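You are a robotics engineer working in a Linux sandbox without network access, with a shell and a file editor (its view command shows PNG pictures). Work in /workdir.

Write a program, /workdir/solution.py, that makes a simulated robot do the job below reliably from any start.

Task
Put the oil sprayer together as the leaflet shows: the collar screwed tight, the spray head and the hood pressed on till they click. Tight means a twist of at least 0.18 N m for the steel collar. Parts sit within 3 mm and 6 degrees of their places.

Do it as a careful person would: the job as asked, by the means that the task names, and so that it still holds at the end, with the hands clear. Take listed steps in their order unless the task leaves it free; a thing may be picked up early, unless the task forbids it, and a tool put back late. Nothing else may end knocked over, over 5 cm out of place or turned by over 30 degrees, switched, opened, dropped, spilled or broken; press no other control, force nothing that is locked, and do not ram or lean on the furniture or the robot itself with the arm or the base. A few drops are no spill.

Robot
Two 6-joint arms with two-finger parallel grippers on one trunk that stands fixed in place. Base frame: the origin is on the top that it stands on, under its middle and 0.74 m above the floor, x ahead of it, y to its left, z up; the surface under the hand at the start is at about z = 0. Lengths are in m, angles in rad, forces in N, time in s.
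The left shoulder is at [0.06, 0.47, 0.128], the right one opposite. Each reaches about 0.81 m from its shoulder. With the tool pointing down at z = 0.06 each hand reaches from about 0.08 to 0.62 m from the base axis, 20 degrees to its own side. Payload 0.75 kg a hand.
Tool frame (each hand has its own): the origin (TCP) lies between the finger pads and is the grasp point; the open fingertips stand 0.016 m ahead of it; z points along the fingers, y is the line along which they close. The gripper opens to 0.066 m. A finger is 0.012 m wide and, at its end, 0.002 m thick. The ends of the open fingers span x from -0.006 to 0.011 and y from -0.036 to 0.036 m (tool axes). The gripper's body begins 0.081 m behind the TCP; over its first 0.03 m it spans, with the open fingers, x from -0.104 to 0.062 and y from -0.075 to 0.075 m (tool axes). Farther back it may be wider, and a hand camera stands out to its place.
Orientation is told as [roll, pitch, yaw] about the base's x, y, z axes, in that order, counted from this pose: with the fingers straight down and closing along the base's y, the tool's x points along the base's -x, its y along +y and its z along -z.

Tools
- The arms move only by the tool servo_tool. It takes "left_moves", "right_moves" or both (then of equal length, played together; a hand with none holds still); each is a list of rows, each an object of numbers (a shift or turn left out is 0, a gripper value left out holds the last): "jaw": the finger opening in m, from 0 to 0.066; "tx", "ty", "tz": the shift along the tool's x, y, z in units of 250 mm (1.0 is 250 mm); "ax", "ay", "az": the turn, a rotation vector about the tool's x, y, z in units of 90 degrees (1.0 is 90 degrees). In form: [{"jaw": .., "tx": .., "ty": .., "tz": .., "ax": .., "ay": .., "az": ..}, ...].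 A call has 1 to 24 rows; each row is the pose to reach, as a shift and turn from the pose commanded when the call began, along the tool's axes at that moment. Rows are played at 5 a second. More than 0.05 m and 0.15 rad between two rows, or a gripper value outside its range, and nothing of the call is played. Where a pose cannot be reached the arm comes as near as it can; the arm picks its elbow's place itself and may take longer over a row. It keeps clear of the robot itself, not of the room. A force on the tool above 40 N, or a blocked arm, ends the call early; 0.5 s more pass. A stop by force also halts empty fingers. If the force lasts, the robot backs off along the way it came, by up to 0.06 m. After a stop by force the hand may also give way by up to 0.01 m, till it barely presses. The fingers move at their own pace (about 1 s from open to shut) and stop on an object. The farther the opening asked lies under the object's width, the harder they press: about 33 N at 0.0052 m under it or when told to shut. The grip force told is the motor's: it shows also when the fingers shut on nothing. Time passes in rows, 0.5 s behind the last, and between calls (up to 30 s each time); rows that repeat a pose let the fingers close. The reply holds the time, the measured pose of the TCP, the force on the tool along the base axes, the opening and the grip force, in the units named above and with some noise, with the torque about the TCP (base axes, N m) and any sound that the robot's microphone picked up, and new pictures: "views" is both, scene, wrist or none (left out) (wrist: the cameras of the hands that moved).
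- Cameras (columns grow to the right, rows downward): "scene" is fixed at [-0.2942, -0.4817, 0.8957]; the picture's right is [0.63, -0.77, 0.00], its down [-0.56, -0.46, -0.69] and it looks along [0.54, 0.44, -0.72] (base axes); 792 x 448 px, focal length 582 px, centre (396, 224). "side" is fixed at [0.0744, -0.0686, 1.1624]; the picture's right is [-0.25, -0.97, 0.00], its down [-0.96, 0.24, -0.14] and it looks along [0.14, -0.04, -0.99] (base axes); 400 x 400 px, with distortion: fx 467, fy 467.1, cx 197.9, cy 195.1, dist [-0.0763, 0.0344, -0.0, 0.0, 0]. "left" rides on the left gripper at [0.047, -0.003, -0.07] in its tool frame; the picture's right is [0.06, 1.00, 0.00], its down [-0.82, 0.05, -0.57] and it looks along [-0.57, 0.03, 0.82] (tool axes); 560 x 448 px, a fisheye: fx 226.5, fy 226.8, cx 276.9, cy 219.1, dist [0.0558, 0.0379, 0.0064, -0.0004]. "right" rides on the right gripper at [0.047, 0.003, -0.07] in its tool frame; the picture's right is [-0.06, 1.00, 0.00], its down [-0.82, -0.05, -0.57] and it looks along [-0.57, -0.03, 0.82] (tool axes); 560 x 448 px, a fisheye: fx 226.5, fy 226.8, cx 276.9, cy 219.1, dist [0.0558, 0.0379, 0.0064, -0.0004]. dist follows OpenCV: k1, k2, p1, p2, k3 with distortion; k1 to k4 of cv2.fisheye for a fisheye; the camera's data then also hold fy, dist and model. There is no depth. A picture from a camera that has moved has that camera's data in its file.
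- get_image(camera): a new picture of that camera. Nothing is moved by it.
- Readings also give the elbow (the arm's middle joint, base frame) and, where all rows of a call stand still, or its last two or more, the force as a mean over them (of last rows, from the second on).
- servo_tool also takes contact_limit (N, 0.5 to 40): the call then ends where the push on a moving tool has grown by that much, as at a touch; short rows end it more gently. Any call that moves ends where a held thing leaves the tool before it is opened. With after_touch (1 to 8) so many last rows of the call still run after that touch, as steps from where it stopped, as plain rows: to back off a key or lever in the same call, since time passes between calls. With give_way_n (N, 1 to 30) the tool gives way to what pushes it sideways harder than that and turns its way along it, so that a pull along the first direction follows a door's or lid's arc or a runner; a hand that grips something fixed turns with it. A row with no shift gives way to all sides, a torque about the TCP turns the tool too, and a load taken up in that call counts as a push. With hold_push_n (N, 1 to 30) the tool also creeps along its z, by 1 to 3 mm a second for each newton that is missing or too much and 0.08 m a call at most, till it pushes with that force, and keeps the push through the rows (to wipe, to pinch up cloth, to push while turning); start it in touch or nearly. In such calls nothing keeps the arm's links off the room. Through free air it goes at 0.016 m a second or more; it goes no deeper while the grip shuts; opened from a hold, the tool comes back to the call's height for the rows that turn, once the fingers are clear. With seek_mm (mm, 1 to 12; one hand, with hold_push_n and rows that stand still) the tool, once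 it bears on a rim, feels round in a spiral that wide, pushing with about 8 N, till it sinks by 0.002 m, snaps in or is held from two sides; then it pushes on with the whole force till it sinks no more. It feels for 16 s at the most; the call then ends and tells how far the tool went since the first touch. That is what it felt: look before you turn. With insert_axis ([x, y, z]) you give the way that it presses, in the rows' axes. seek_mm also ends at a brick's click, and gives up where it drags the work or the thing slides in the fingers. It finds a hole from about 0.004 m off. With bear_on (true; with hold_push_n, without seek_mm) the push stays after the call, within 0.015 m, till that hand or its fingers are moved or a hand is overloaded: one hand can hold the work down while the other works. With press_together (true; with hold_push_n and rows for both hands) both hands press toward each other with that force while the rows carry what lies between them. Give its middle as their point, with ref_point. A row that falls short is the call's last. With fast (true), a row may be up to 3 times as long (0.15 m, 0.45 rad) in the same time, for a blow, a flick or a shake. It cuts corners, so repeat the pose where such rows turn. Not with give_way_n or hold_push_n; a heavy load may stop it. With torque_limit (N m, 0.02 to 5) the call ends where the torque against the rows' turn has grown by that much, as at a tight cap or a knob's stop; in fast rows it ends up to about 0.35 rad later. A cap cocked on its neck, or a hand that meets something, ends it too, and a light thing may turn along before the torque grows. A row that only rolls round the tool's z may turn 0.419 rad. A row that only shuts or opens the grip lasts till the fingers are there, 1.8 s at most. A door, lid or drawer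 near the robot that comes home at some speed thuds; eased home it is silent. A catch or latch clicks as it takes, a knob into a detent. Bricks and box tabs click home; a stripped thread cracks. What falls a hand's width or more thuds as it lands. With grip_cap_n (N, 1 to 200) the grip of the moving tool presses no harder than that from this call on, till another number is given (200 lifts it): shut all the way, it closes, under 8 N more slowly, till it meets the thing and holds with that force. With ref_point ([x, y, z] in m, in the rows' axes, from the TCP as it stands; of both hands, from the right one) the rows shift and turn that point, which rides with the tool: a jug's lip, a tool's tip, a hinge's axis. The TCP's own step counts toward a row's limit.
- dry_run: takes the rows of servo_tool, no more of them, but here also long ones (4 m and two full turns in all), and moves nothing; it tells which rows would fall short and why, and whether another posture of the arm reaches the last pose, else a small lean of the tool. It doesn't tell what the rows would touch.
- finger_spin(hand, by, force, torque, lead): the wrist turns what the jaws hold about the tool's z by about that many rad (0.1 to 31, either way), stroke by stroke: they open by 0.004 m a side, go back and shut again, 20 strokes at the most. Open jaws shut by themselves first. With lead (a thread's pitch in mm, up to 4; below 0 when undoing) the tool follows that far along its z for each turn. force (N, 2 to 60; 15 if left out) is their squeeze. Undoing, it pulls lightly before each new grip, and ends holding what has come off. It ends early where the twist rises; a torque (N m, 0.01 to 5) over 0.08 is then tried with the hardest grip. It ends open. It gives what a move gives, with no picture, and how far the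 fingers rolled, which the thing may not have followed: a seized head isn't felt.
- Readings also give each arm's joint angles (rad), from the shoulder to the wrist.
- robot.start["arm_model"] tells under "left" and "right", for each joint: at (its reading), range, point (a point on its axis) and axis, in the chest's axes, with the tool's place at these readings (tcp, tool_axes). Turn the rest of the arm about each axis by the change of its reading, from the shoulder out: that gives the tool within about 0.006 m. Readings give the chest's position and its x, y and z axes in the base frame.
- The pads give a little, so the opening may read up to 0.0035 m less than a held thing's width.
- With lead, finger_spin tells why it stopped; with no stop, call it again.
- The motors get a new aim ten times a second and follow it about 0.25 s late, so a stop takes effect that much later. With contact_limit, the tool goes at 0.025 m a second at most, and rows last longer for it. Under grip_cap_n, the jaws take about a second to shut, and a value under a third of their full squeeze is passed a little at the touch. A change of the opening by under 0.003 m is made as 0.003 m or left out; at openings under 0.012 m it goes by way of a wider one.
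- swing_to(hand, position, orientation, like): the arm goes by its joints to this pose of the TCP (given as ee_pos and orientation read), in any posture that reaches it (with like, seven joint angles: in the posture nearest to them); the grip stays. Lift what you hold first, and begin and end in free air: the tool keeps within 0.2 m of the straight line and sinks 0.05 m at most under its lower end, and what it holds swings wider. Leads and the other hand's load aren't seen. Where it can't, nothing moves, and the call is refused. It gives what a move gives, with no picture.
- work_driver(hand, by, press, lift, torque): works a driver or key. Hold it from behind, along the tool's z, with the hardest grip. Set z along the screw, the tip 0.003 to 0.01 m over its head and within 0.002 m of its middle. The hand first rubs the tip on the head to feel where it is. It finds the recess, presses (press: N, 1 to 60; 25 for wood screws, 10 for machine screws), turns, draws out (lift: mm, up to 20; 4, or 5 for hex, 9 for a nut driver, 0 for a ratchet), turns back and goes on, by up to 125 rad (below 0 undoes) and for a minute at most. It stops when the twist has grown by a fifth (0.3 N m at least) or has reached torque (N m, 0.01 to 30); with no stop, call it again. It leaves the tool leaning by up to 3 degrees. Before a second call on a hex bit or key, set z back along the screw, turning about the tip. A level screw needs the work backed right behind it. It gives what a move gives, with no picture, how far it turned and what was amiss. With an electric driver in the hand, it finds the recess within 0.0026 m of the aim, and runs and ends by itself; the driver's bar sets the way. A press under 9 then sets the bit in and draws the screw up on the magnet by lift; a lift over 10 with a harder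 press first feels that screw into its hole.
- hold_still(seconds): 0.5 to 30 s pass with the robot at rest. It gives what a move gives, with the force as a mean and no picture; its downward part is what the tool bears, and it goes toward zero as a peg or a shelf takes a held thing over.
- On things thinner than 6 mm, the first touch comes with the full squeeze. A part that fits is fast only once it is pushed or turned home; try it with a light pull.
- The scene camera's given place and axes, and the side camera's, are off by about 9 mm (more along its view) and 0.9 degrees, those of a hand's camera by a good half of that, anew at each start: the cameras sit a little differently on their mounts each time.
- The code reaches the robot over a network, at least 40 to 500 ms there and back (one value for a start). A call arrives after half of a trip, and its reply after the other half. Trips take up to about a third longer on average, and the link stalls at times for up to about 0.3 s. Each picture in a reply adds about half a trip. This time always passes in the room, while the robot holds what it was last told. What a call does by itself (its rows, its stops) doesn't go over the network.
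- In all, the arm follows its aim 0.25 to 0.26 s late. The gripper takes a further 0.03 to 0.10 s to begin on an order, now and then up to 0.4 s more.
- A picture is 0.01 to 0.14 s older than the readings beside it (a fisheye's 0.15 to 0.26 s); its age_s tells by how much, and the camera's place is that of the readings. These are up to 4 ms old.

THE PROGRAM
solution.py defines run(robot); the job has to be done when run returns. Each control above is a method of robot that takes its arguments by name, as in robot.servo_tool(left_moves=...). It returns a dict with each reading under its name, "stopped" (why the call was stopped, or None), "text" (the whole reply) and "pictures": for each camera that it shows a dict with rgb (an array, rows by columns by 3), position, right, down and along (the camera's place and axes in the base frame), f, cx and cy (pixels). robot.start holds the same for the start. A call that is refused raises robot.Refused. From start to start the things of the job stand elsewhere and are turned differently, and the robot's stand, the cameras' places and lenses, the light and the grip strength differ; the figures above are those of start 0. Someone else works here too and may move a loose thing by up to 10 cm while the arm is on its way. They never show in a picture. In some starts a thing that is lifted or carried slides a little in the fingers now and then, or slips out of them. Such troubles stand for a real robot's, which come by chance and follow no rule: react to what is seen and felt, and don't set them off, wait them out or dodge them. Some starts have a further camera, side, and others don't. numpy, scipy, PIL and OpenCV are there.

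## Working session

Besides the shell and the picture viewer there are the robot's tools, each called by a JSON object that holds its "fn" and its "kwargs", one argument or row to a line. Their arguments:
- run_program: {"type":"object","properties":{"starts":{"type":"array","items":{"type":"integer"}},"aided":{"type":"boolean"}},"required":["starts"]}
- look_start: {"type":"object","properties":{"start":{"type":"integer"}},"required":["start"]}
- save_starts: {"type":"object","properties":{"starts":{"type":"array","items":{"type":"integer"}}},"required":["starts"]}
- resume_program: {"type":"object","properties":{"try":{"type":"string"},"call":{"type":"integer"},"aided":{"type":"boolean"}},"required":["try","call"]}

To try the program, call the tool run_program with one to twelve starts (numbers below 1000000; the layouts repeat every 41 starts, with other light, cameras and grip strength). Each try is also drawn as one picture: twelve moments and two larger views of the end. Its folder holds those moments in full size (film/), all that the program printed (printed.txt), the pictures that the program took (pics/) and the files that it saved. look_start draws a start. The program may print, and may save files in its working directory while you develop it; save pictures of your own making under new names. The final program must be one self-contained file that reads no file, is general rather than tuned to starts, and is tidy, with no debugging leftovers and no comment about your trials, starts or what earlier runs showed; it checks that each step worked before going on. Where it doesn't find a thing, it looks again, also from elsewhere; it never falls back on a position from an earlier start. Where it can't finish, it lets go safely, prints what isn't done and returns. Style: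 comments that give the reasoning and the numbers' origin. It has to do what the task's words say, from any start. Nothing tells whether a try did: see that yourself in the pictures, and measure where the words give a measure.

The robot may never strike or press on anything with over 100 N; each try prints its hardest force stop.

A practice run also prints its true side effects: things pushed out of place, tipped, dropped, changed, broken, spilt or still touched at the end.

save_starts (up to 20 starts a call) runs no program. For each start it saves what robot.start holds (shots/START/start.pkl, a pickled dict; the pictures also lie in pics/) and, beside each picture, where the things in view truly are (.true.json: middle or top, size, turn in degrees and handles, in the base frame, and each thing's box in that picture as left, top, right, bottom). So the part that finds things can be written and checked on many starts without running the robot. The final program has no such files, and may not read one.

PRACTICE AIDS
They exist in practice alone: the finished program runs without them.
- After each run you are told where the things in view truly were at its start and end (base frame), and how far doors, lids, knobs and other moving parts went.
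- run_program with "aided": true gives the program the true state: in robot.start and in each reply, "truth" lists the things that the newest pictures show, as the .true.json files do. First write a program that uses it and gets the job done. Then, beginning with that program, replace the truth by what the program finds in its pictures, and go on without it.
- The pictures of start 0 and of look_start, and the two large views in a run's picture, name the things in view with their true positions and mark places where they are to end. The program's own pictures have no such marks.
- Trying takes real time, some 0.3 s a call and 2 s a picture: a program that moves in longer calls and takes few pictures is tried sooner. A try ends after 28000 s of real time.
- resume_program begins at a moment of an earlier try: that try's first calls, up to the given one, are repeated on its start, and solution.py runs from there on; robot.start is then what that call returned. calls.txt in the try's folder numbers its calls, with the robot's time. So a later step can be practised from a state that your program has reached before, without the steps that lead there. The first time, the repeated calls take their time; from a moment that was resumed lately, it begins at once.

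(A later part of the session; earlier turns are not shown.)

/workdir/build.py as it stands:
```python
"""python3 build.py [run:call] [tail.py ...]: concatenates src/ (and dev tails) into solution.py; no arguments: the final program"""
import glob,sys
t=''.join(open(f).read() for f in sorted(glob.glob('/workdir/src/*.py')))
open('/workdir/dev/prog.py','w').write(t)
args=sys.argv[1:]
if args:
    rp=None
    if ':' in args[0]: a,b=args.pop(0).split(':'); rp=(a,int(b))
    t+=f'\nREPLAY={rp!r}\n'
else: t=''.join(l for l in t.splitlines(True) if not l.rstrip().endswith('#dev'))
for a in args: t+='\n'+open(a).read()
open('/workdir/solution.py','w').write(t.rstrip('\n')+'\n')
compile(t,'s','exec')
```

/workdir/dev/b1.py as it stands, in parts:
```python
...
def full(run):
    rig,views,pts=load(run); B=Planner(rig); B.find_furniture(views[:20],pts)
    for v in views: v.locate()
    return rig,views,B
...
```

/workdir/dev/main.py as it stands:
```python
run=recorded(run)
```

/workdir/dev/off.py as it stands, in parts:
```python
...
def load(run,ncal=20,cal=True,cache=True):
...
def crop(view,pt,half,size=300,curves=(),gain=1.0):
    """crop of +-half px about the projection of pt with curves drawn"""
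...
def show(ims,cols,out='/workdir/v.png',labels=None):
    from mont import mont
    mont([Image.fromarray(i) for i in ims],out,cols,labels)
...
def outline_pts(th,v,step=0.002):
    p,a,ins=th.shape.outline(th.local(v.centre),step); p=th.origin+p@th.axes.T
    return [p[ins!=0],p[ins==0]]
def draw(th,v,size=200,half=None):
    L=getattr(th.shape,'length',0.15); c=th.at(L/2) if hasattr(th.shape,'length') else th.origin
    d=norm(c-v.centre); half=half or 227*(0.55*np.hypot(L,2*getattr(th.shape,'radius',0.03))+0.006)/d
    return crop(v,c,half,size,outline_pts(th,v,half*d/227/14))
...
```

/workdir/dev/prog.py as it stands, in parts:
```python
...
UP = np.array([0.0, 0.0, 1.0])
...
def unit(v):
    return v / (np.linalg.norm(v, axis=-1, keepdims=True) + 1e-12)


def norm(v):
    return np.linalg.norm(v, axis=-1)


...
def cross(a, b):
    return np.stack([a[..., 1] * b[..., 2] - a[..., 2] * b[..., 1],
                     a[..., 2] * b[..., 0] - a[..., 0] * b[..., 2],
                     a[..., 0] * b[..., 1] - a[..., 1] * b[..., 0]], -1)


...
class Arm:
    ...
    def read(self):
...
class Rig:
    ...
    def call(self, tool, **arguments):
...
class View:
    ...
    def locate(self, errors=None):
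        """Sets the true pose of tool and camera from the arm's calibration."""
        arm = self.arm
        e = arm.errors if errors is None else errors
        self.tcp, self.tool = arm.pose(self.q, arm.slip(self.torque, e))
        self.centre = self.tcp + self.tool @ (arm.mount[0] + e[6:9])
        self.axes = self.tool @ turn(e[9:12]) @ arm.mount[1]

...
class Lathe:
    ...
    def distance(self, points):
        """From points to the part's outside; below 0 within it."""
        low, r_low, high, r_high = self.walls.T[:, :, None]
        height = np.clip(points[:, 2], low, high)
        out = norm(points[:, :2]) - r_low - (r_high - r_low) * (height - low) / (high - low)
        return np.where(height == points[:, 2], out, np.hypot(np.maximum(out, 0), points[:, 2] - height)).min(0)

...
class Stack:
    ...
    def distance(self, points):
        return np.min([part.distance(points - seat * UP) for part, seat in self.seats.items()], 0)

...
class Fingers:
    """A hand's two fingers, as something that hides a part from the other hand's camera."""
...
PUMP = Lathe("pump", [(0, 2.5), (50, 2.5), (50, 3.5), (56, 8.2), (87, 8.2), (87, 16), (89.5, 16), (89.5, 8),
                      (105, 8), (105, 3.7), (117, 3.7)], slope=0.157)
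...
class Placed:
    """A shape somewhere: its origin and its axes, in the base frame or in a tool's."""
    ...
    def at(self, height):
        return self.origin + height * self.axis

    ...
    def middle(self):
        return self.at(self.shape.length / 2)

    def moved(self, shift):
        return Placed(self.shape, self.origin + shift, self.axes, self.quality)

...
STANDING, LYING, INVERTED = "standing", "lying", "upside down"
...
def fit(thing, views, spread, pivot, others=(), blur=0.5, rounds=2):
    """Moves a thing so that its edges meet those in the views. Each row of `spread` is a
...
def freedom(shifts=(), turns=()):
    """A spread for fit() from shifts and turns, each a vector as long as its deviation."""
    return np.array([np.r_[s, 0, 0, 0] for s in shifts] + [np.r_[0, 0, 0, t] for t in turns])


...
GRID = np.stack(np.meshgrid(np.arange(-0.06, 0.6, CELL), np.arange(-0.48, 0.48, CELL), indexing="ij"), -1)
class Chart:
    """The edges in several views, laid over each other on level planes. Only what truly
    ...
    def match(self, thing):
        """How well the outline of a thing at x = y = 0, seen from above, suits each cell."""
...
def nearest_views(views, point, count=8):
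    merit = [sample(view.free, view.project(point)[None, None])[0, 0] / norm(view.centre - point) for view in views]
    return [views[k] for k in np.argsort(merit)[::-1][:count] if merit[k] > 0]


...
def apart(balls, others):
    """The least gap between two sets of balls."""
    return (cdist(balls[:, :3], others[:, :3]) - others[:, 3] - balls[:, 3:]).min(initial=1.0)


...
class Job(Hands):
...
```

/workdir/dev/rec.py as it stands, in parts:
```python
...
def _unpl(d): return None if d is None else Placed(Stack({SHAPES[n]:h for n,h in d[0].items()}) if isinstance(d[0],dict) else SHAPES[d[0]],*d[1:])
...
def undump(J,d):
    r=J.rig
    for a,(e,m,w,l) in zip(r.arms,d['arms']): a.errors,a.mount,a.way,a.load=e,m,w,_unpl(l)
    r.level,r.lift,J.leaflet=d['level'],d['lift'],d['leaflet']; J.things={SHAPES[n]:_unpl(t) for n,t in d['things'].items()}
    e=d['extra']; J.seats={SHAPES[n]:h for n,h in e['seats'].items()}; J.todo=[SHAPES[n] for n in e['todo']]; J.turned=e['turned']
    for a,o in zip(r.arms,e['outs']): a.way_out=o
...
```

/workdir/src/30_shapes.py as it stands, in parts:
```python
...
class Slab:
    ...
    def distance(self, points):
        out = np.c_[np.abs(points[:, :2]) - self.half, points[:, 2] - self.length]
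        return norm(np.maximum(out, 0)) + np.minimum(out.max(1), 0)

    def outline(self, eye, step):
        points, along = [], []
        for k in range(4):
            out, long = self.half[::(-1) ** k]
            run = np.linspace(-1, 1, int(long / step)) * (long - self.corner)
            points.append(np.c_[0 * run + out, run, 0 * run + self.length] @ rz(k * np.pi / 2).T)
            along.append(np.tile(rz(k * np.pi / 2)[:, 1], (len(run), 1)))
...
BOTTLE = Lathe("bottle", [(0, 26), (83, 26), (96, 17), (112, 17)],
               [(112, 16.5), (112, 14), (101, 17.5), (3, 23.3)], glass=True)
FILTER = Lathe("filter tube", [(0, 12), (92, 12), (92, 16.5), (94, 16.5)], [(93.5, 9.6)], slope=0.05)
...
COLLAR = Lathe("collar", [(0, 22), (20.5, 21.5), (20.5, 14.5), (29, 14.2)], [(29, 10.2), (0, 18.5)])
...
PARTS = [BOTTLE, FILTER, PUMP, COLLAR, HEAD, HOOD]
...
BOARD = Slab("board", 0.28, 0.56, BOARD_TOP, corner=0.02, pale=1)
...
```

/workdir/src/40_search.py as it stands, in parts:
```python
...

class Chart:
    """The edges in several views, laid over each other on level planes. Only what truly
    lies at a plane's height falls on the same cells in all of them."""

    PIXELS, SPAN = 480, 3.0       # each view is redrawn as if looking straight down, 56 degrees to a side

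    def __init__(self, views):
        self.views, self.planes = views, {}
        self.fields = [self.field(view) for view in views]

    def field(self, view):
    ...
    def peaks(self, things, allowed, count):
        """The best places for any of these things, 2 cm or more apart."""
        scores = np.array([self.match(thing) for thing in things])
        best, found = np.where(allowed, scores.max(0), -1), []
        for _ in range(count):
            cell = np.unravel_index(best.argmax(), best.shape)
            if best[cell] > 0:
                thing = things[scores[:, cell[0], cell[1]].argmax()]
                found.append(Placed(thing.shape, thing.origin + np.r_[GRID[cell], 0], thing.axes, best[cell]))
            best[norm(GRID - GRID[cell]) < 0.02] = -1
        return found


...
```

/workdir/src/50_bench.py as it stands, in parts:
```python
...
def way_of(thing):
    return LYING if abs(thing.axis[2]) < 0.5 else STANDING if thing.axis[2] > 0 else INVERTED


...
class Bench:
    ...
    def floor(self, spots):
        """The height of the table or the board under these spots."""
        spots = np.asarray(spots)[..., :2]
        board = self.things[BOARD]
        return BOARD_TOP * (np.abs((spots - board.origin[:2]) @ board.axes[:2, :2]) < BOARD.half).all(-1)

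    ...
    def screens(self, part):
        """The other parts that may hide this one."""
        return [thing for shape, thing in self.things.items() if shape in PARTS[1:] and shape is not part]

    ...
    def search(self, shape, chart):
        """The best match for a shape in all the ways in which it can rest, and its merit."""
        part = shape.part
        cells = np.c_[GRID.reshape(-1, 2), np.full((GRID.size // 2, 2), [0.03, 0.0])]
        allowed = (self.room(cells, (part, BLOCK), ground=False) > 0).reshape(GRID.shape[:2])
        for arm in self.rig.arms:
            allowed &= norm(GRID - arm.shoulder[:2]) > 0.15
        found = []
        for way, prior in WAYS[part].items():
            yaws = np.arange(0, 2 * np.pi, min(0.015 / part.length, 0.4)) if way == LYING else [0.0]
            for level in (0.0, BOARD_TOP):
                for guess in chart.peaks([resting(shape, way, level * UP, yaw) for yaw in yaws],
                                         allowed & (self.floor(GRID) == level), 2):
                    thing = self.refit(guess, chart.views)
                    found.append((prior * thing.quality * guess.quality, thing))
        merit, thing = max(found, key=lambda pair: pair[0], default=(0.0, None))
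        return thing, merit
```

```bash
cd /workdir && cat > dev/o.sh <<'E'
#!/bin/bash
# o.sh RUN START [from] [to]
cat /workdir/runs/$1*_start$2/out.txt | sed 's/np.float64//g; s/array//g; s/  */ /g' | grep -v "lookouts\|#[0-9]* servo_tool stopped=None" | awk -v a=${3:-0} -v b=${4:-9999} '{k=$1; gsub(/[\[\]]/,"",k); if (k+0==0 || (k+0>=a && k+0<=b)) print}' | cut -c1-${W:-150}
E
chmod +x dev/o.sh; dev/o.sh 022 105 | grep -v "stroke\|lower\|down \|watch" ; echo; dev/o.sh 022 104 | grep -v "stroke\|lower\|down \|watch\|search"; grep -h twist runs/022_start10[123]/out.txt | grep -v stroke | tr '\n' ' '
```

```text
[46] search hood merit 0.506 ('standing', ([ 0.311 , -0.2385, 0.0326]), 0.51)
[46] search spray head merit 0.632 ('upside down', ([ 0.1253, -0.1817, 0.0103]), 0.47)
[46] search filter tube merit 0.526 ('standing', ([0.4035, 0.1157, 0.0597]), 0.43)
[46] search bottle merit 0.057 ('standing', ([ 0.2615, -0.1551, 0.0686]), 0.14)
[46] search pump merit 0.251 ('lying', ([0.3899, 0.1888, 0.0237]), 0.35)
[46] search collar merit 0.145 ('standing', ([ 0.3915, -0.1677, 0.0269]), 0.2)
[46] bottle [((20.2), ([ 0.2022, -0.0187])), ((19.8), ([0.2018, 0.0218])), ((20.2), ([ 0.2413, -0.0078])), ((20.0), ([ 0.2022, -0.0587]))]
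[46] move bottle cost 0.6 right 0.1035 [ 0. 0. -1.] to [0.2018 0.0218 0.1255]
[54] gripped right p [ 262.8 -152.6 126.6] gap 33.2
[61] set bottle q 0.15 [-2.1 1. 0.7] tilt 0.0
[61] mount filter tube cost 1.4 left 0.087 [ 0. 0. -1.]
[72] gripped left p [405.1 114.1 110.9] gap 29.8
[85] off 0.6
[91] confirm filter tube q 0.28 [-1.1 -1.7 0.4] tilt 0.0
[91] mount pump cost 4.1 left 0.099 [-0.9848 0. -0.1736]
[102] gripped left p [380.1 148. 40.7] gap 14.6
[116] settle failed [-1.1272 0.4223 -0.2044 6.365 -3.6214 2.5565]
[117] off 2.1
[124] off 1.1
[130] confirm pump q 0.20 [ 1.4 -0.3 0. ] tilt 0.0
[130] mount collar cost 2.0 right 0.0095 [ 0. 0. -1.]
[139] gripped right p [ 392.8 -165.6 33.2] gap 42.5
[154] settle failed [ 0.0621 0.6417 0.0454 14.2023 -3.4062 0.1631]
[155] off 1.3
[161] confirm collar q 0.16 [0.8 0.7 0.5] tilt 0.0
[161] screw cost 2.7 left [0.196 0.0181 0.0842] [ 0.3619 0.9308 -0.0508]
[169] holds right p [198.2 15.4 82.8] gap 50.5
[192] #192 servo_tool stopped=stopped in row 10 (left hand): the torque grew by the amount asked; the commanded pose is now the measured one {'stopped
[193] twist 0.16
[194] twist 0.31
[195] twist 0.33
[196] twist 0.39
[197] twist 0.39
[198] twist 0.44
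[199] twist 0.47
[204] move spray head cost 6.4 right 0.0095 [0.766 0. 0.6428] to [ 0.2083 -0.13 0.0281]
[206] TROUBLE the right arm was stopped: out of reach
[247] search hood merit 0.490 ('standing', ([ 0.3115, -0.2387, 0.0321]), 0.5)
[247] search spray head merit 0.601 ('upside down', ([ 0.1251, -0.1816, 0.01 ]), 0.45)
[247] search bottle merit 0.092 ('standing', ([0.2003, 0.0195, 0.0843]), 0.13)
[247] bottle [((8.9), None), ((12.5), ([ 0.2022, -0.0187])), ((12.7), ([0.2024, 0.0206])), ((12.5), ([ 0.2413, -0.0078])), ((12.5), ([ 0.2024, -0.0594
[247] move spray head cost 6.4 right 0.0095 [-0.5 0. 0.866] to [ 0.1926 -0.14 0.0292]
[254] gripped right p [ 131.3 -177.3 20.3] gap 19.8
[262] set spray head q 0.07 [-4.6 2.4 -1.2] tilt 2.5
[262] move spray head cost 7.1 right 0.0095 [-0.866 0. -0.5 ] to [ 0.1928 -0.1419 0.0287]
[274] gripped right p [ 210.3 -139.6 28.9] gap 19.8
[282] set spray head q 0.31 [0.1 1.8 1.2] tilt 0.0
[282] mount spray head cost 2.2 right 0.0095 [ 0. 0. -1.]
[291] gripped right p [ 201.7 -137.5 29.6] gap 19.5
[306] settle failed [-0.6428 1.4482 -0.4117 -1.5402 2.5442 0.9556]
[307] off 1.1
[309] press 12 snap [ -0.3344 0.3205 136.5271] [ 2.4 10.1 4.4]
[312] confirm spray head q 0.16 [-1.3 -1.1 0.7] tilt 0.0
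[312] mount hood cost 0.9 right 0.02 [-0.1736 0. -0.9848]
[323] gripped right p [ 311.4 -236.8 42.1] gap 36.9
[335] off 0.2
[339] press 12 snap [ -0.1696 -0.6071 119.7362] [ 4.6 16.2 7.6]
[342] confirm hood q 0.18 [ 0.2 -0.9 0.7] tilt 0.0
[346] real time 1145

[46] bottle [((17.0), ([ 0.2022, -0.0187])), ((14.7), ([0.2013, 0.0222])), ((15.6), ([ 0.1622, -0.0287])), ((15.9), ([0.1618, 0.0118]))]
[46] move bottle cost 0.5 right 0.1035 [ 0. 0. -1.] to [0.2013 0.0222 0.1255]
[54] gripped right p [ 225.2 -160.8 125.3] gap 33.4
[61] set bottle q 0.21 [-1.6 0.1 0.2] tilt 0.0
[61] mount filter tube cost 1.6 left 0.087 [ 0. 0. -1.]
[70] gripped left p [300.6 148.8 111.3] gap 29.8
[82] off 2.5
[94] settle failed [-0.4863 0.6267 1.2356 -6.5993 -2.2413 -1.947 ]
[95] off 1.1
[101] confirm filter tube q 0.15 [-0.3 0.1 0. ] tilt 0.0
[101] mount pump cost 3.5 right 0.099 [ 0.766 0. -0.6428]
[112] gripped right p [273.2 -14.5 40.9] gap 14.4
[124] off 0.2
[130] confirm pump q 0.29 [ 0.8 0.3 -0.2] tilt 0.0
[130] mount collar cost 1.9 right 0.0095 [ 0. 0. -1.]
[141] gripped right p [304.6 -78.4 32.9] gap 42.8
[153] off 0.7
[159] confirm collar q 0.16 [0. 0. 0.3] tilt 0.0
[159] screw cost 3.1 left [0.1967 0.0181 0.0842] [ 0.3619 0.9308 -0.0508]
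[167] holds right p [195.5 19. 84.1] gap 49.0
[191] #191 servo_tool stopped=stopped in row 10 (left hand): the torque grew by the amount asked; the commanded pose is now the measured one {'stopped
[192] twist 0.08
[193] twist 0.17
[194] twist 0.21
[195] twist 0.23
[196] twist 0.26
[197] twist 0.28
[198] twist 0.27
[199] twist 0.32
[202] #202 servo_tool stopped=stopped in row 2 (left hand): the torque grew by the amount asked; the commanded pose is now the measured one {'stopped 
[203] twist 0.24
[204] twist 0.49
[210] mount spray head cost 2.8 left 0.0095 [ 0.1736 0. -0.9848]
[221] gripped left p [133.4 88. 32.1] gap 19.7
[235] off 2.1
[246] off 0.6
[248] press 12 snap [ 0.2785 0.39 135.4695] [ 2.8 -6.9 2. ]
[251] confirm spray head q 0.30 [0.6 0.7 0.3] tilt 0.0
[251] mount hood cost 1.1 right 0.02 [-0.1736 0. -0.9848]
[262] gripped right p [351.5 -0.8 42.3] gap 36.7
[273] off 0.1
[277] press 12 snap [ 0.3972 0.5802 120.8667] [1.9 7.5 2.6]
[280] confirm hood q 0.20 [-0.3 0.4 -0.2] tilt 0.0
[284] real time 1072
[177] twist 0.09 [178] twist 0.26 [179] twist 0.3 [180] twist 0.34 [181] twist 0.36 [182] twist 0.45 [183] twist 0.5 [275] twist 0.14 [276] twist 0.31 [277] twist 0.32 [278] twist 0.44 [279] twist 0.38 [280] twist 0.5 [231] twist 0.15 [232] twist 0.17 [233] twist 0.23 [234] twist 0.26 [235] twist 0.3 [236] twist 0.28 [237] twist 0.27 [238] twist 0.27 [242] twist 0.12 [243] twist 0.46 
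```

```bash
cd /workdir && python3 - <<'E'
import pickle,numpy as np
np.set_printoptions(precision=3,suppress=True,linewidth=200)
L=pickle.load(open('runs/022_start104/log.pkl','rb'))
for k in range(189,206):
    n,kw,r=L[k]; print(k,{a:b for a,b in kw.items() if 'moves' not in a},r['left_grasp_force'],r['left_finger_gap'],r['left_wrist_torque'][2],r['right_wrist_torque'][2],r['left_joint angles'][6])
L=pickle.load(open('runs/022_start105/log.pkl','rb'))
for k in (204,205,206):
    n,kw,r=L[k]; print(k,r['text'][:900]); print(len(kw.get('right_moves',[])))
E
```

```text
189 {} 0.0 0.0564 0.0 0.02 1.573
190 {'grip_cap_n': 16} 14.7 0.043 0.01 -0.01 1.587
191 {'torque_limit': 0.12} 13.0 0.0426 -0.12 -0.02 0.853
192 {'grip_cap_n': 200} 30.9 0.0419 0.08 -0.02 0.843
193 {'grip_cap_n': 200} 31.0 0.0418 0.17 -0.05 0.819
194 {'grip_cap_n': 200} 30.7 0.0418 0.21 -0.08 0.799
195 {'grip_cap_n': 200} 30.9 0.0418 0.23 -0.08 0.777
196 {'grip_cap_n': 200} 30.4 0.0418 0.26 -0.21 0.75
197 {'grip_cap_n': 200} 30.3 0.0418 0.28 -0.14 0.731
198 {'grip_cap_n': 200} 30.6 0.0418 0.27 -0.24 0.707
199 {'grip_cap_n': 200} 30.3 0.0418 0.32 -0.2 0.684
200 {} 0.0 0.0557 -0.08 -0.06 1.566
201 {'grip_cap_n': 16} 14.5 0.0426 0.01 -0.12 1.574
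202 {'torque_limit': 0.12} 13.6 0.0422 -0.15 0.01 1.56
203 {'grip_cap_n': 200} 32.4 0.0419 0.24 -0.23 1.56
204 {'grip_cap_n': 200} 31.9 0.0419 0.49 -0.32 1.553
205 {'grip_cap_n': 200} 0.0 0.0659 0.01 -0.12 1.55
204 time_s: 516.1
left_ee_pos: [0.2361, 0.406, 0.2682]
left_orientation: [-0.026, -0.006, -0.349]
left_force: [1.6, -1.4, -1.0]
left_wrist_torque: [-0.12, -0.08, 0.02]
left_finger_gap: 0.066
left_grasp_force: 0.0
left_joint angles: [0.321, -0.559, 0.0, 1.95, 0.026, 1.747, -0.024]
left_elbow: [-0.043, 0.5041, 0.414]
right_ee_pos: [0.1742, -0.0341, 0.0952]
right_orientation: [-0.703, -1.55, 1.897]
right_force: [0.7, 1.6, -7.3]
right_wrist_torque: [0.35, -0.08, -0.03]
right_finger_gap: 0.0657
right_grasp_force: 0.0
right_joint angles: [1.41, 0.375, 0.0, 2.468, 0.227, -1.262, -0.082]
right_elbow: [0.0861, -0.307, 0.3848]
right joints allow a turn about the tool's z of: [3.142, -2.967]
chest position: [-0.0001, 0.0001, 0.128]
chest axes: [[1.0, 0.0, 0.0], [0.0, 1.0, 0.0], [0.0, 0.0, 1.0]]
7
205 time_s: 540.1
left_ee_pos: [0.236, 0.4066, 0.2683]
left_orientation: [-0.024, -0.005, -0.347]
left_force: [1.4, 0.1, 0.2]
left_mean force: [0.78, -0.61, 0.06]
left_wrist_torque: [-0.04, -0.01, 0.04]
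left_finger_gap: 0.066
left_grasp_force: 0.1
left_joint angles: [0.319, -0.56, 0.0, 1.95, 0.024, 1.749, -0.024]
left_elbow: [-0.0439, 0.504, 0.4142]
right_ee_pos: [0.1741, -0.0336, 0.0968]
right_orientation: [-0.756, -1.552, 1.95]
right_force: [0.0, 0.5, -3.1]
right_mean force: [0.25, 0.06, -2.93]
right_wrist_torque: [0.08, -0.13, 0.05]
right_finger_gap: 0.0378
right_grasp_force: 0.0
right_joint angles: [1.41, 0.37, 0.0, 2.468, 0.227, -1.26, -0.082]
right_elbow: [0.0861, -0.3081, 0.3859]
right joints allow a turn about the tool's z of: [3.142, -2.967]
chest position: [-0.0001, 0.0001, 0.128]
chest axes: [[1.0, 0.0, 0.0], [0.0, 1.0, 0.0], [0.0, 0.0, 1.0]]
4
206 time_s: 544.1
left_ee_pos: [0.236, 0.4067, 0.2684]
left_orientation: [-0.024, -0.007, -0.347]
left_force: [1.5, 0.3, -0.2]
left_wrist_torque: [-0.11, -0.05, -0.02]
left_finger_gap: 0.066
left_grasp_force: 0.0
left_joint angles: [0.319, -0.56, 0.0, 1.95, 0.024, 1.749, -0.024]
left_elbow: [-0.0439, 0.504, 0.4142]
right_ee_pos: [0.2899, -0.0959, 0.1547]
right_orientation: [0.117, -0.983, 0.88]
right_force: [0.2, 0.8, -11.2]
right_wrist_torque: [0.22, -0.2, 0.03]
right_finger_gap: 0.0378
right_grasp_force: 0.0
right_joint angles: [1.019, -0.117, 0.0, 2.283, 0.002, -0.012, 0.075]
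right_elbow: [0.073, -0.4499, 0.433]
right hand out of reach, approached as far as the arm can: row 15 (row 15: the arm can't take that pose from this posture; short by 0.015 m and 0.052 rad)
right joints allow a turn about the tool's z of: [4.363, -5.236]
chest position: [-0.0001, 0.0001, 0.128]
chest axes: [[1.0, 0
24
```

```bash
cd /workdir && cat dev/b1.py | head -30; cat > dev/c1.py <<'E'
from off import *
import types
def state(run,s,k):
    """rig, views, Job at the dump nearest before call k"""
    rig,views,_=load(glob.glob(f'/workdir/runs/{run}*_start{s}')[0],cal=False); J=Job(rig)
    S=pickle.load(open(rig.dir+'/states.pkl','rb')); d=S[max([x for x in S if x<=k] or [min(S)])]
    R.undump(J,d)
    for v in views: v.locate()
    J.notes=pickle.load(open(rig.dir+'/notes.pkl','rb')) if os.path.exists(rig.dir+'/notes.pkl') else []
    return rig,views,J
R=types.ModuleType('R'); R.__dict__.update({k:v for k,v in prog.__dict__.items() if not k.startswith('__')}); exec(open('/workdir/dev/rec.py').read(),R.__dict__)
def unpl(o): return Placed(Fingers(o[0]),o[1],o[2]) if isinstance(o[0],float) else R._unpl(o)
E
cat > dev/c2.py <<'E'
from c1 import *
rig,views,J=state('022',102,162)
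p=J.things[PUMP]; print(p.origin,p.axis)
ims=[];lab=[]
for lo,hi in ((0,46),(47,86),(87,124),(125,162)):
    vs=[v for v in views if lo<=v.k<=hi]; nv=nearest_views(vs,p.middle,6); print(len(vs),[round(float(norm(v.centre-p.middle)),2) for v in nv], fit(p,nv,freedom(np.eye(3)*0.001),p.middle).quality)
    ch=Chart(vs); g=Placed(PUMP,p.origin-np.r_[p.middle[:2],0],p.axes); m=ch.match(g); c=np.unravel_index(norm(GRID-p.middle[:2]).argmin(),m.shape); print(m[c[0]-2:c[0]+3,c[1]-2:c[1]+3].max(),m.max())
    for v in nv: ims.append(crop(v,p.middle,227*0.08/norm(v.centre-p.middle),250)); lab.append(str(v.k))
    for _ in range(6-len(nv)): ims.append(np.zeros((250,250,3),'u1')); lab.append('')
show(ims,6,labels=lab)
E
cd dev && python3 c2.py
```

```text
from off import *
def full(run):
    rig,views,pts=load(run); B=Planner(rig); B.find_furniture(views[:20],pts)
    for v in views: v.locate()
    return rig,views,B
if __name__=='__main__':
    rig,views,B=full('013_start22')
    a=rig.arms[1]; print(a.q,a.gap); p,R=a.pose(); print(p,R)
    bt=Placed(BOTTLE,[0.197,-0.019,0.012],np.eye(3))
    balls=arm_balls(a,a.q,a.gap); d=bt.distance(balls[:,:3])-balls[:,3]; k=np.argsort(d)[:3]; print(d[k],(balls[k,:3]-p)@R,balls[k,3])
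    print('bottle rim in tool',(circle(bt.at(0.112),0.017,n=12)-p)@R)
    print('bottle shoulder in tool',(circle(bt.at(0.083),0.026,n=12)-p)@R)
    print(rig.log[-1][2]['text'][:1500])
    rig,views,B=full('013_start26')
    a,b=rig.arms; A=arm_balls(a,a.q,a.gap); Bb=arm_balls(b,b.q,b.gap); d=norm(A[:,None,:3]-Bb[:,:3])-A[:,None,3]-Bb[:,3]
    for k in np.argsort(d.ravel())[:3]:
        i,j=np.unravel_index(k,d.shape); print(d[i,j],(A[i,:3]-a.pose()[0])@a.pose()[1],(Bb[j,:3]-b.pose()[0])@b.pose()[1])
    print(rig.log[-1][2]['text'][:1500])
[0.3485 0.2389 0.014 ] [0.0399 0.9838 0.1748]
20 [0.26, 0.28, 0.31, 0.33, 0.34, 0.34] 0.21580479
0.45322941371372766 0.45322941371372766
17 [0.3, 0.31, 0.32, 0.33, 0.35, 0.35] 0.1975671
0.4376880100795201 0.4376880100795201
16 [0.3, 0.3, 0.35, 0.36, 0.54, 0.62] 0.1821655
0.42286554064069476 0.42286554064069476
16 [0.29, 0.3, 0.31, 0.32, 0.34, 0.34] 0.24344085
0.5283526829310826 0.5283526829310826
```

View /workdir/v.png

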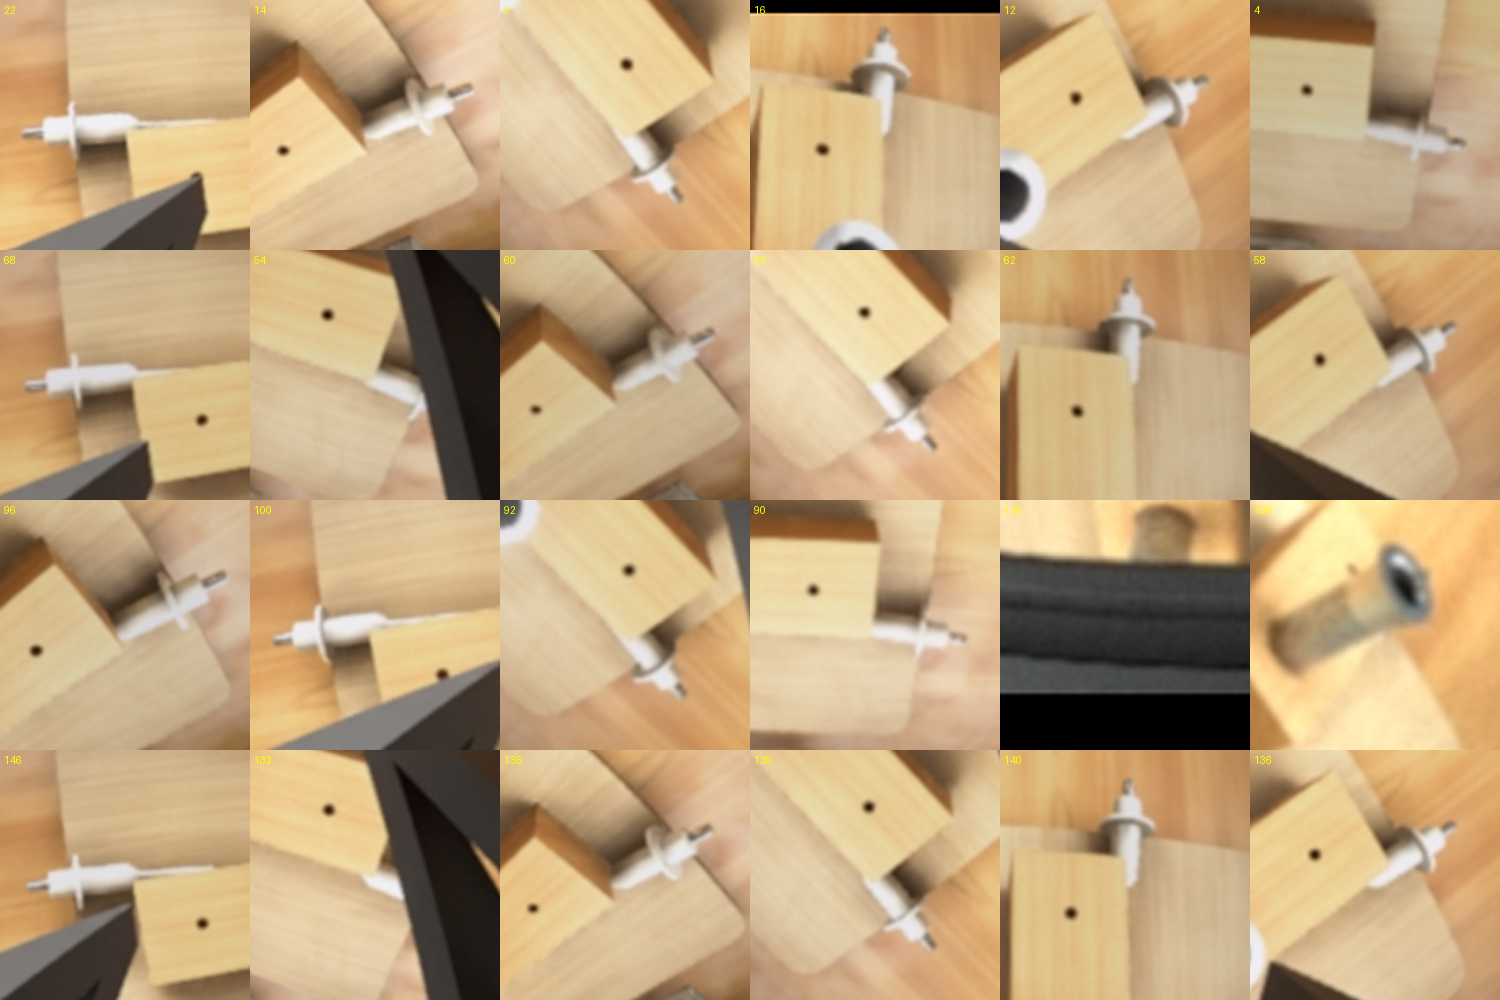

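```bash
cd /workdir && python3 - <<'E'
p='src/30_shapes.py'; t=open(p).read()
t=t.replace("""        return norm(np.maximum(out, 0)) + np.minimum(out.max(1), 0)

""","""        return norm(np.maximum(out, 0)) + np.minimum(out.max(1), 0)

    def meets(self, eye, points):
        corner = np.r_[self.half, self.length]
        ends = (np.array([-corner, corner])[:, None] - eye) / (points - eye + 1e-9)
        return np.maximum(ends.min(0).max(1), 0) < np.minimum(ends.max(0).min(1), 1)

""")
open(p,'w').write(t)
p='src/50_bench.py'; t=open(p).read()
t=t.replace('''"""The other parts that may hide this one."""
        return [thing for shape, thing in self.things.items() if shape in PARTS[1:] and shape is not part]''','''"""The other things that may hide a part."""
        return [thing for shape, thing in self.things.items() if shape not in (BOARD, BOTTLE, part)]''')
open(p,'w').write(t)
E
python3 build.py dev/rec.py dev/main.py; cat > dev/c2.py <<'E'
from c1 import *
rig,views,J=state('022',102,162)
p=J.things[PUMP]; print(p.middle,p.axis); del J.things[COLLAR]
for lo,hi in ((0,46),(47,86),(87,124),(125,162)):
    vs=[v for v in views if lo<=v.k<=hi]; ch=Chart(vs)
    old=J.refit
    def rf(g,v):
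        r=old(g,v); print('   ',way_of(g),g.middle,g.axis,round(float(g.quality),2),'->',r.middle,round(float(r.quality),2)); return r
    J.refit=rf
    print(J.search(PUMP,ch)[1]); J.refit=old
    print('filter',J.search(FILTER,ch)[1])
E
cd dev && python3 c2.py
```

```text
[0.3508 0.2965 0.0243] [0.0399 0.9838 0.1748]
    lying [0.15   0.132  0.0116] [ 0.0308 -0.9872  0.1564] 0.4 -> [0.15   0.1326 0.0115] 0.08
    lying [0.15   0.153  0.0116] [ 0.0308 -0.9872  0.1564] 0.39 -> [0.1501 0.1526 0.0113] 0.09
    lying [ 0.186  -0.054   0.0236] [ 0.1568 -0.9752  0.1564] 0.42 -> [ 0.1819 -0.0551  0.023 ] 0.11
    lying [0.351  0.297  0.0236] [0.0319 0.9872 0.1564] 0.41 -> [0.3507 0.2965 0.0241] 0.3
    standing [ 0.165  -0.354   0.0585] [0. 0. 1.] 0.2 -> [ 0.1651 -0.3533  0.0584] 0.01
    standing [0.177  0.369  0.0585] [0. 0. 1.] 0.18 -> [0.1748 0.369  0.0586] 0.02
    standing [0.189  0.306  0.0705] [0. 0. 1.] 0.22 -> [0.1883 0.3047 0.0706] 0.02
    standing [0.327  0.078  0.0705] [0. 0. 1.] 0.18 -> [0.3312 0.0797 0.0701] 0.05
0.12262207986222912
filter 0.4194123357096326
    lying [ 0.123  -0.096   0.0116] [0.0319 0.9872 0.1564] 0.44 -> [ 0.1231 -0.0955  0.0116] 0.09
    lying [0.15   0.117  0.0116] [ 0.0308 -0.9872  0.1564] 0.44 -> [0.1496 0.1162 0.0115] 0.07
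    lying [ 0.183  -0.051   0.0236] [ 0.1568 -0.9752  0.1564] 0.43 -> [ 0.1846 -0.0518  0.0232] 0.08
    lying [ 0.186  -0.081   0.0236] [ 0.1568 -0.9752  0.1564] 0.42 -> [ 0.1845 -0.0867  0.0236] 0.07
    standing [ 0.159  -0.351   0.0585] [0. 0. 1.] 0.18 -> [ 0.16   -0.3511  0.0586] 0.02
    standing [0.234  0.468  0.0585] [0. 0. 1.] 0.16 -> [0.2336 0.4723 0.0591] 0.01
    standing [0.324  0.081  0.0705] [0. 0. 1.] 0.23 -> [0.3218 0.0805 0.0708] 0.03
    standing [0.369  0.087  0.0705] [0. 0. 1.] 0.21 -> [0.3712 0.0902 0.0706] 0.03
0.03787655038355565
filter 0.4130841810752486
    lying [ 0.123  -0.102   0.0116] [0.0319 0.9872 0.1564] 0.42 -> [ 0.123  -0.1039  0.0115] 0.1
    lying [0.15   0.123  0.0116] [ 0.0308 -0.9872  0.1564] 0.42 -> [0.1496 0.1225 0.0114] 0.07
    lying [ 0.183  -0.057   0.0236] [ 0.1568 -0.9752  0.1564] 0.43 -> [ 0.1809 -0.0552  0.0232] 0.1
    lying [ 0.186  -0.081   0.0236] [ 0.1568 -0.9752  0.1564] 0.42 -> [ 0.1839 -0.0839  0.0234] 0.08
    standing [0.174  0.36   0.0585] [0. 0. 1.] 0.16 -> [0.1698 0.3594 0.0584] 0.04
    standing [ 0.051  -0.03    0.0585] [0. 0. 1.] 0.16 -> [ 0.0517 -0.0293  0.0581] 0.01
    standing [0.189  0.297  0.0705] [0. 0. 1.] 0.27 -> [0.1885 0.2955 0.0706] 0.05
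    standing [0.279  0.27   0.0705] [0. 0. 1.] 0.23 -> [0.2796 0.2706 0.0708] 0.03
0.04278184327600894
filter 0.38779941141106633
    lying [0.15   0.135  0.0116] [ 0.0308 -0.9872  0.1564] 0.42 -> [0.15   0.1346 0.0115] 0.08
    lying [0.15   0.114  0.0116] [ 0.0308 -0.9872  0.1564] 0.41 -> [0.1503 0.1143 0.0114] 0.07
    lying [0.351  0.297  0.0236] [0.0319 0.9872 0.1564] 0.49 -> [0.3506 0.2965 0.0242] 0.32
    lying [ 0.186  -0.051   0.0236] [ 0.1568 -0.9752  0.1564] 0.41 -> [ 0.1836 -0.051   0.0238] 0.07
    standing [ 0.258  -0.279   0.0585] [0. 0. 1.] 0.18 -> [ 0.2569 -0.2783  0.0583] 0.02
    standing [0.243  0.468  0.0585] [0. 0. 1.] 0.17 -> [0.244  0.467  0.0587] 0.0
    standing [0.33   0.084  0.0705] [0. 0. 1.] 0.29 -> [0.3323 0.0854 0.0698] 0.08
    standing [0.378  0.09   0.0705] [0. 0. 1.] 0.23 -> [0.3779 0.0922 0.0707] 0.04
0.15474485405727267
filter 0.492823168835334
```

```bash
cd /workdir && python3 - <<'E'
p='src/40_search.py'; t=open(p).read()
t=t.replace('''"""The best places for any of these things, 2 cm or more apart."""''','''"""The best places for any of these things, each a centimetre clear of the better ones."""''')
old=t[t.index("            if best[cell] > 0:\n"):t.index("        return found\n")]
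t=t.replace(old,'''            if best[cell] > 0:
                thing = things[scores[:, cell[0], cell[1]].argmax()]
                found.append(Placed(thing.shape, thing.origin + np.r_[GRID[cell], 0], thing.axes, best[cell]))
                best[found[-1].distance(on_grid(thing.middle[2])).reshape(best.shape) < 0.01] = -1
''')
t=t.replace('''

class Chart:''','''

def on_grid(height):
    return np.c_[GRID.reshape(-1, 2), np.full(GRID.size // 2, height)]


class Chart:''')
open(p,'w').write(t)
p='src/50_bench.py'; t=open(p).read()
t=t.replace("cells = np.c_[GRID.reshape(-1, 2), np.full((GRID.size // 2, 2), [0.03, 0.0])]","cells = np.c_[on_grid(0.03), np.zeros(GRID.size // 2)]")
t=t.replace("allowed & (self.floor(GRID) == level), 2):","allowed & (self.floor(GRID) == level), 4 if way == LYING else 2):")
open(p,'w').write(t)
E
python3 build.py dev/rec.py dev/main.py; cd dev; time python3 c2.py | grep -v "^  "; cat > c3.py <<'E'
"""c3.py RUN START:call[,call] ... : draws the notes made at these calls"""
from c1 import *
ims=[];lab=[]
for a in sys.argv[2:]:
    s,ks=a.split(':')
    for k in map(int,ks.split(',')):
        rig,views,J=state(sys.argv[1],s,k)
        for kk,tag,name,seen,was,others,n in J.notes:
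            if kk==k:
                th=unpl(seen)
                for v in [v for v in views if v.k<=k][-max(n,1):]:
                    ims.append(draw(th,v,260,227*0.06/norm(v.centre-th.middle) if name!='bottle' else None)); lab.append(f'{s} {k} {tag} {name[:6]} {th.quality:.2f}')
show(ims,6,labels=lab)
E
python3 c3.py 022 103:77,82,88 105:262 102:314
```

```text
[0.3508 0.2965 0.0243] [0.0399 0.9838 0.1748]
0.12262207986222912
filter 0.4194123357096326
0.1188013549777744
filter 0.4130841810752486
0.10307821304774377
filter 0.38779941141106633
0.15474485405727267
filter 0.492823168835334
real	0m14.556s
user	0m20.301s
sys	0m0.587s
```

View /workdir/v.png

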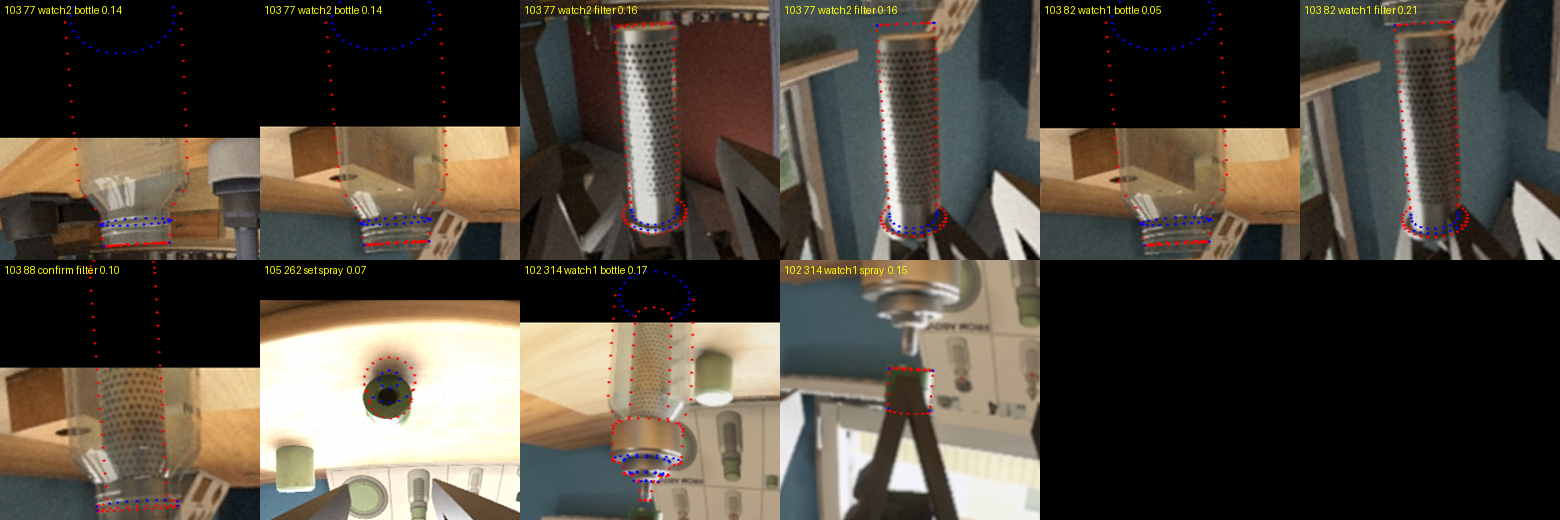

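```bash
cd /workdir/dev; cat > c4.py <<'E'
from c1 import *
rig,views,J=state('022',103,77); ims=[]
N=[n for n in J.notes if n[0] in (77,82) and n[2]=='bottle']
for v,n in zip([v for v in views if v.k<=82][-3:],(N[0],N[0],N[1])):
    th=unpl(n[3]); ims.append(crop(v,th.at(0.1),70,520,outline_pts(th,v,0.004),1.3)[::-1,::-1].copy())
show(ims,3)
E
python3 c4.py
```

```text
(no output)
```

View /workdir/v.png

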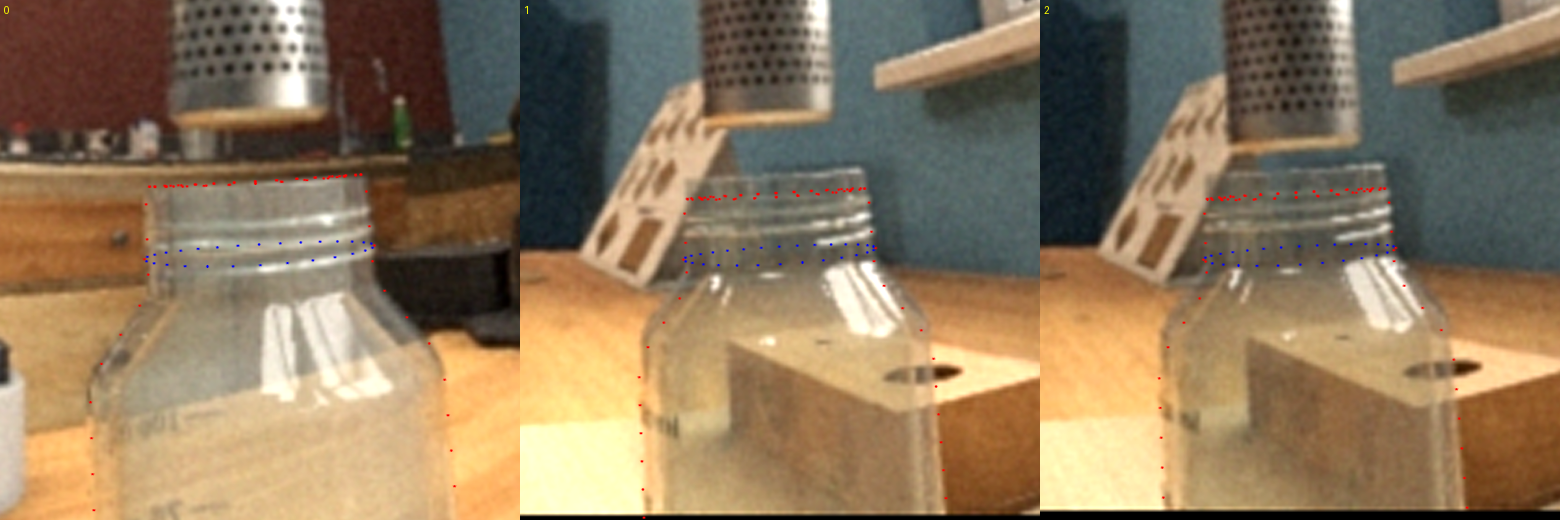

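```bash
cd /workdir/dev; cat > c5.py <<'E'
from c1 import *
rnd=np.random.default_rng(0)
for s in map(int,sys.argv[2:]):
    rig,views,J=state(sys.argv[1],s,999)
    for kk,tag,name,seen,was,others,n in J.notes:
        if tag=='watch2' and name=='bottle':
            b=unpl(was); oth=[unpl(o) for o in others]; o=[]
            for v in [v for v in views if v.k<=kk][-2:]:
                across=cross(unit((b.origin-v.centre)*[1,1,0]),UP); F=freedom([0.003*across,0.003*UP])
                f=fit(b,[v],F,b.at(b.shape.length),oth); d=(f.origin-b.origin)*1000
                fq=[fit(b.moved(across*x),[v],F,b.at(b.shape.length)+across*x,oth).quality for x in (-0.07,-0.05,-0.035,-0.02,0.02,0.035,0.05,0.07)]
                o.append('q %.2f a %4.1f u %4.1f false max %.2f mean %.2f'%(f.quality,d@across,d[2],max(fq),np.mean(fq)))
            print(s,kk,len(b.shape.seats),*o,sep=' | ')
E
python3 c5.py 022 100 101 102 > a.txt & python3 c5.py 022 103 104 105 > b.txt; wait; cat a.txt b.txt
```

```text
100 | 83 | 1 | q 0.15 a  0.0 u -0.0 false max 0.07 mean 0.04 | q 0.13 a -0.9 u -0.0 false max 0.12 mean 0.08
100 | 113 | 2 | q 0.13 a  0.7 u  1.1 false max 0.10 mean 0.05 | q 0.17 a  1.0 u  1.5 false max 0.08 mean 0.06
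100 | 210 | 3 | q 0.18 a  1.2 u  0.8 false max 0.07 mean 0.03 | q 0.19 a  0.7 u  1.5 false max 0.04 mean 0.03
100 | 284 | 4 | q 0.17 a  0.3 u  1.2 false max 0.08 mean 0.04 | q 0.13 a  1.5 u -0.5 false max 0.05 mean 0.04
100 | 314 | 5 | q 0.16 a  1.5 u  1.9 false max 0.06 mean 0.04 | q 0.13 a  1.6 u  1.0 false max 0.07 mean 0.04
101 | 76 | 1 | q 0.15 a -0.3 u  2.2 false max 0.18 mean 0.10 | q 0.19 a -0.7 u  1.5 false max 0.08 mean 0.05
101 | 107 | 2 | q 0.16 a  0.4 u  2.0 false max 0.11 mean 0.05 | q 0.14 a  0.7 u  2.9 false max 0.09 mean 0.05
101 | 135 | 3 | q 0.18 a -0.8 u  1.2 false max 0.08 mean 0.04 | q 0.16 a -0.4 u  2.0 false max 0.10 mean 0.05
101 | 207 | 4 | q 0.11 a  0.0 u  0.9 false max 0.06 mean 0.04 | q 0.13 a -0.9 u  2.1 false max 0.06 mean 0.04
101 | 236 | 5 | q 0.17 a -0.8 u  2.5 false max 0.06 mean 0.04 | q 0.19 a -0.5 u  1.9 false max 0.06 mean 0.04
102 | 178 | 1 | q 0.19 a -0.9 u -1.3 false max 0.18 mean 0.13 | q 0.19 a -0.7 u -1.6 false max 0.08 mean 0.05
102 | 209 | 2 | q 0.14 a  0.7 u  0.1 false max 0.11 mean 0.06 | q 0.14 a  0.0 u -0.0 false max 0.06 mean 0.04
102 | 236 | 3 | q 0.16 a -1.3 u -1.0 false max 0.06 mean 0.04 | q 0.18 a  0.3 u -0.2 false max 0.06 mean 0.04
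102 | 311 | 4 | q 0.15 a  1.7 u  1.0 false max 0.06 mean 0.04 | q 0.16 a  0.8 u  1.8 false max 0.11 mean 0.06
102 | 394 | 5 | q 0.17 a -0.4 u -0.7 false max 0.06 mean 0.03 | q 0.13 a -0.3 u -0.8 false max 0.06 mean 0.03
103 | 77 | 1 | q 0.24 a -2.8 u  0.7 false max 0.16 mean 0.11 | q 0.23 a -3.2 u  4.8 false max 0.14 mean 0.08
103 | 161 | 2 | q 0.13 a  0.0 u  1.2 false max 0.08 mean 0.05 | q 0.17 a -0.0 u  0.3 false max 0.09 mean 0.06
103 | 189 | 3 | q 0.15 a -0.4 u  1.3 false max 0.09 mean 0.05 | q 0.18 a -0.2 u  2.4 false max 0.05 mean 0.03
103 | 268 | 4 | q 0.16 a -1.0 u  2.2 false max 0.06 mean 0.05 | q 0.14 a  0.1 u  3.0 false max 0.06 mean 0.04
103 | 343 | 5 | q 0.15 a  0.4 u  3.2 false max 0.06 mean 0.04 | q 0.18 a -1.2 u  1.4 false max 0.05 mean 0.03
104 | 79 | 1 | q 0.12 a -1.8 u  3.4 false max 0.05 mean 0.04 | q 0.16 a -0.7 u  2.1 false max 0.09 mean 0.07
104 | 88 | 1 | q 0.14 a  0.0 u  0.3 false max 0.09 mean 0.07 | q 0.13 a  0.3 u  1.3 false max 0.06 mean 0.04
104 | 121 | 2 | q 0.15 a -0.8 u  2.3 false max 0.19 mean 0.09 | q 0.18 a -1.6 u  1.4 false max 0.10 mean 0.07
104 | 150 | 3 | q 0.21 a -0.0 u  1.6 false max 0.09 mean 0.05 | q 0.17 a -1.3 u  1.3 false max 0.05 mean 0.03
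104 | 232 | 4 | q 0.12 a -1.0 u  2.6 false max 0.06 mean 0.04 | q 0.19 a -0.0 u  1.8 false max 0.05 mean 0.04
104 | 241 | 4 | q 0.20 a  0.3 u -0.2 false max 0.07 mean 0.04 | q 0.13 a  0.0 u  0.2 false max 0.06 mean 0.04
104 | 271 | 5 | q 0.16 a -0.9 u  1.9 false max 0.06 mean 0.04 | q 0.16 a  1.3 u  2.8 false max 0.08 mean 0.04
105 | 81 | 1 | q 0.16 a -0.7 u  2.0 false max 0.07 mean 0.04 | q 0.16 a  0.6 u  2.2 false max 0.19 mean 0.13
105 | 110 | 2 | q 0.19 a -1.1 u  2.0 false max 0.05 mean 0.04 | q 0.20 a -0.3 u  2.5 false max 0.12 mean 0.07
105 | 122 | 2 | q 0.21 a  0.0 u  0.0 false max 0.18 mean 0.13 | q 0.14 a  0.2 u -0.2 false max 0.08 mean 0.05
105 | 148 | 3 | q 0.10 a  1.3 u -0.0 false max 0.06 mean 0.04 | q 0.13 a -2.5 u  1.6 false max 0.08 mean 0.06
105 | 300 | 4 | q 0.20 a  0.0 u  1.6 false max 0.05 mean 0.03 | q 0.20 a -0.2 u  1.9 false max 0.09 mean 0.05
105 | 331 | 5 | q 0.15 a -0.3 u  1.3 false max 0.05 mean 0.04 | q 0.12 a  2.3 u  1.7 false max 0.07 mean 0.04
```

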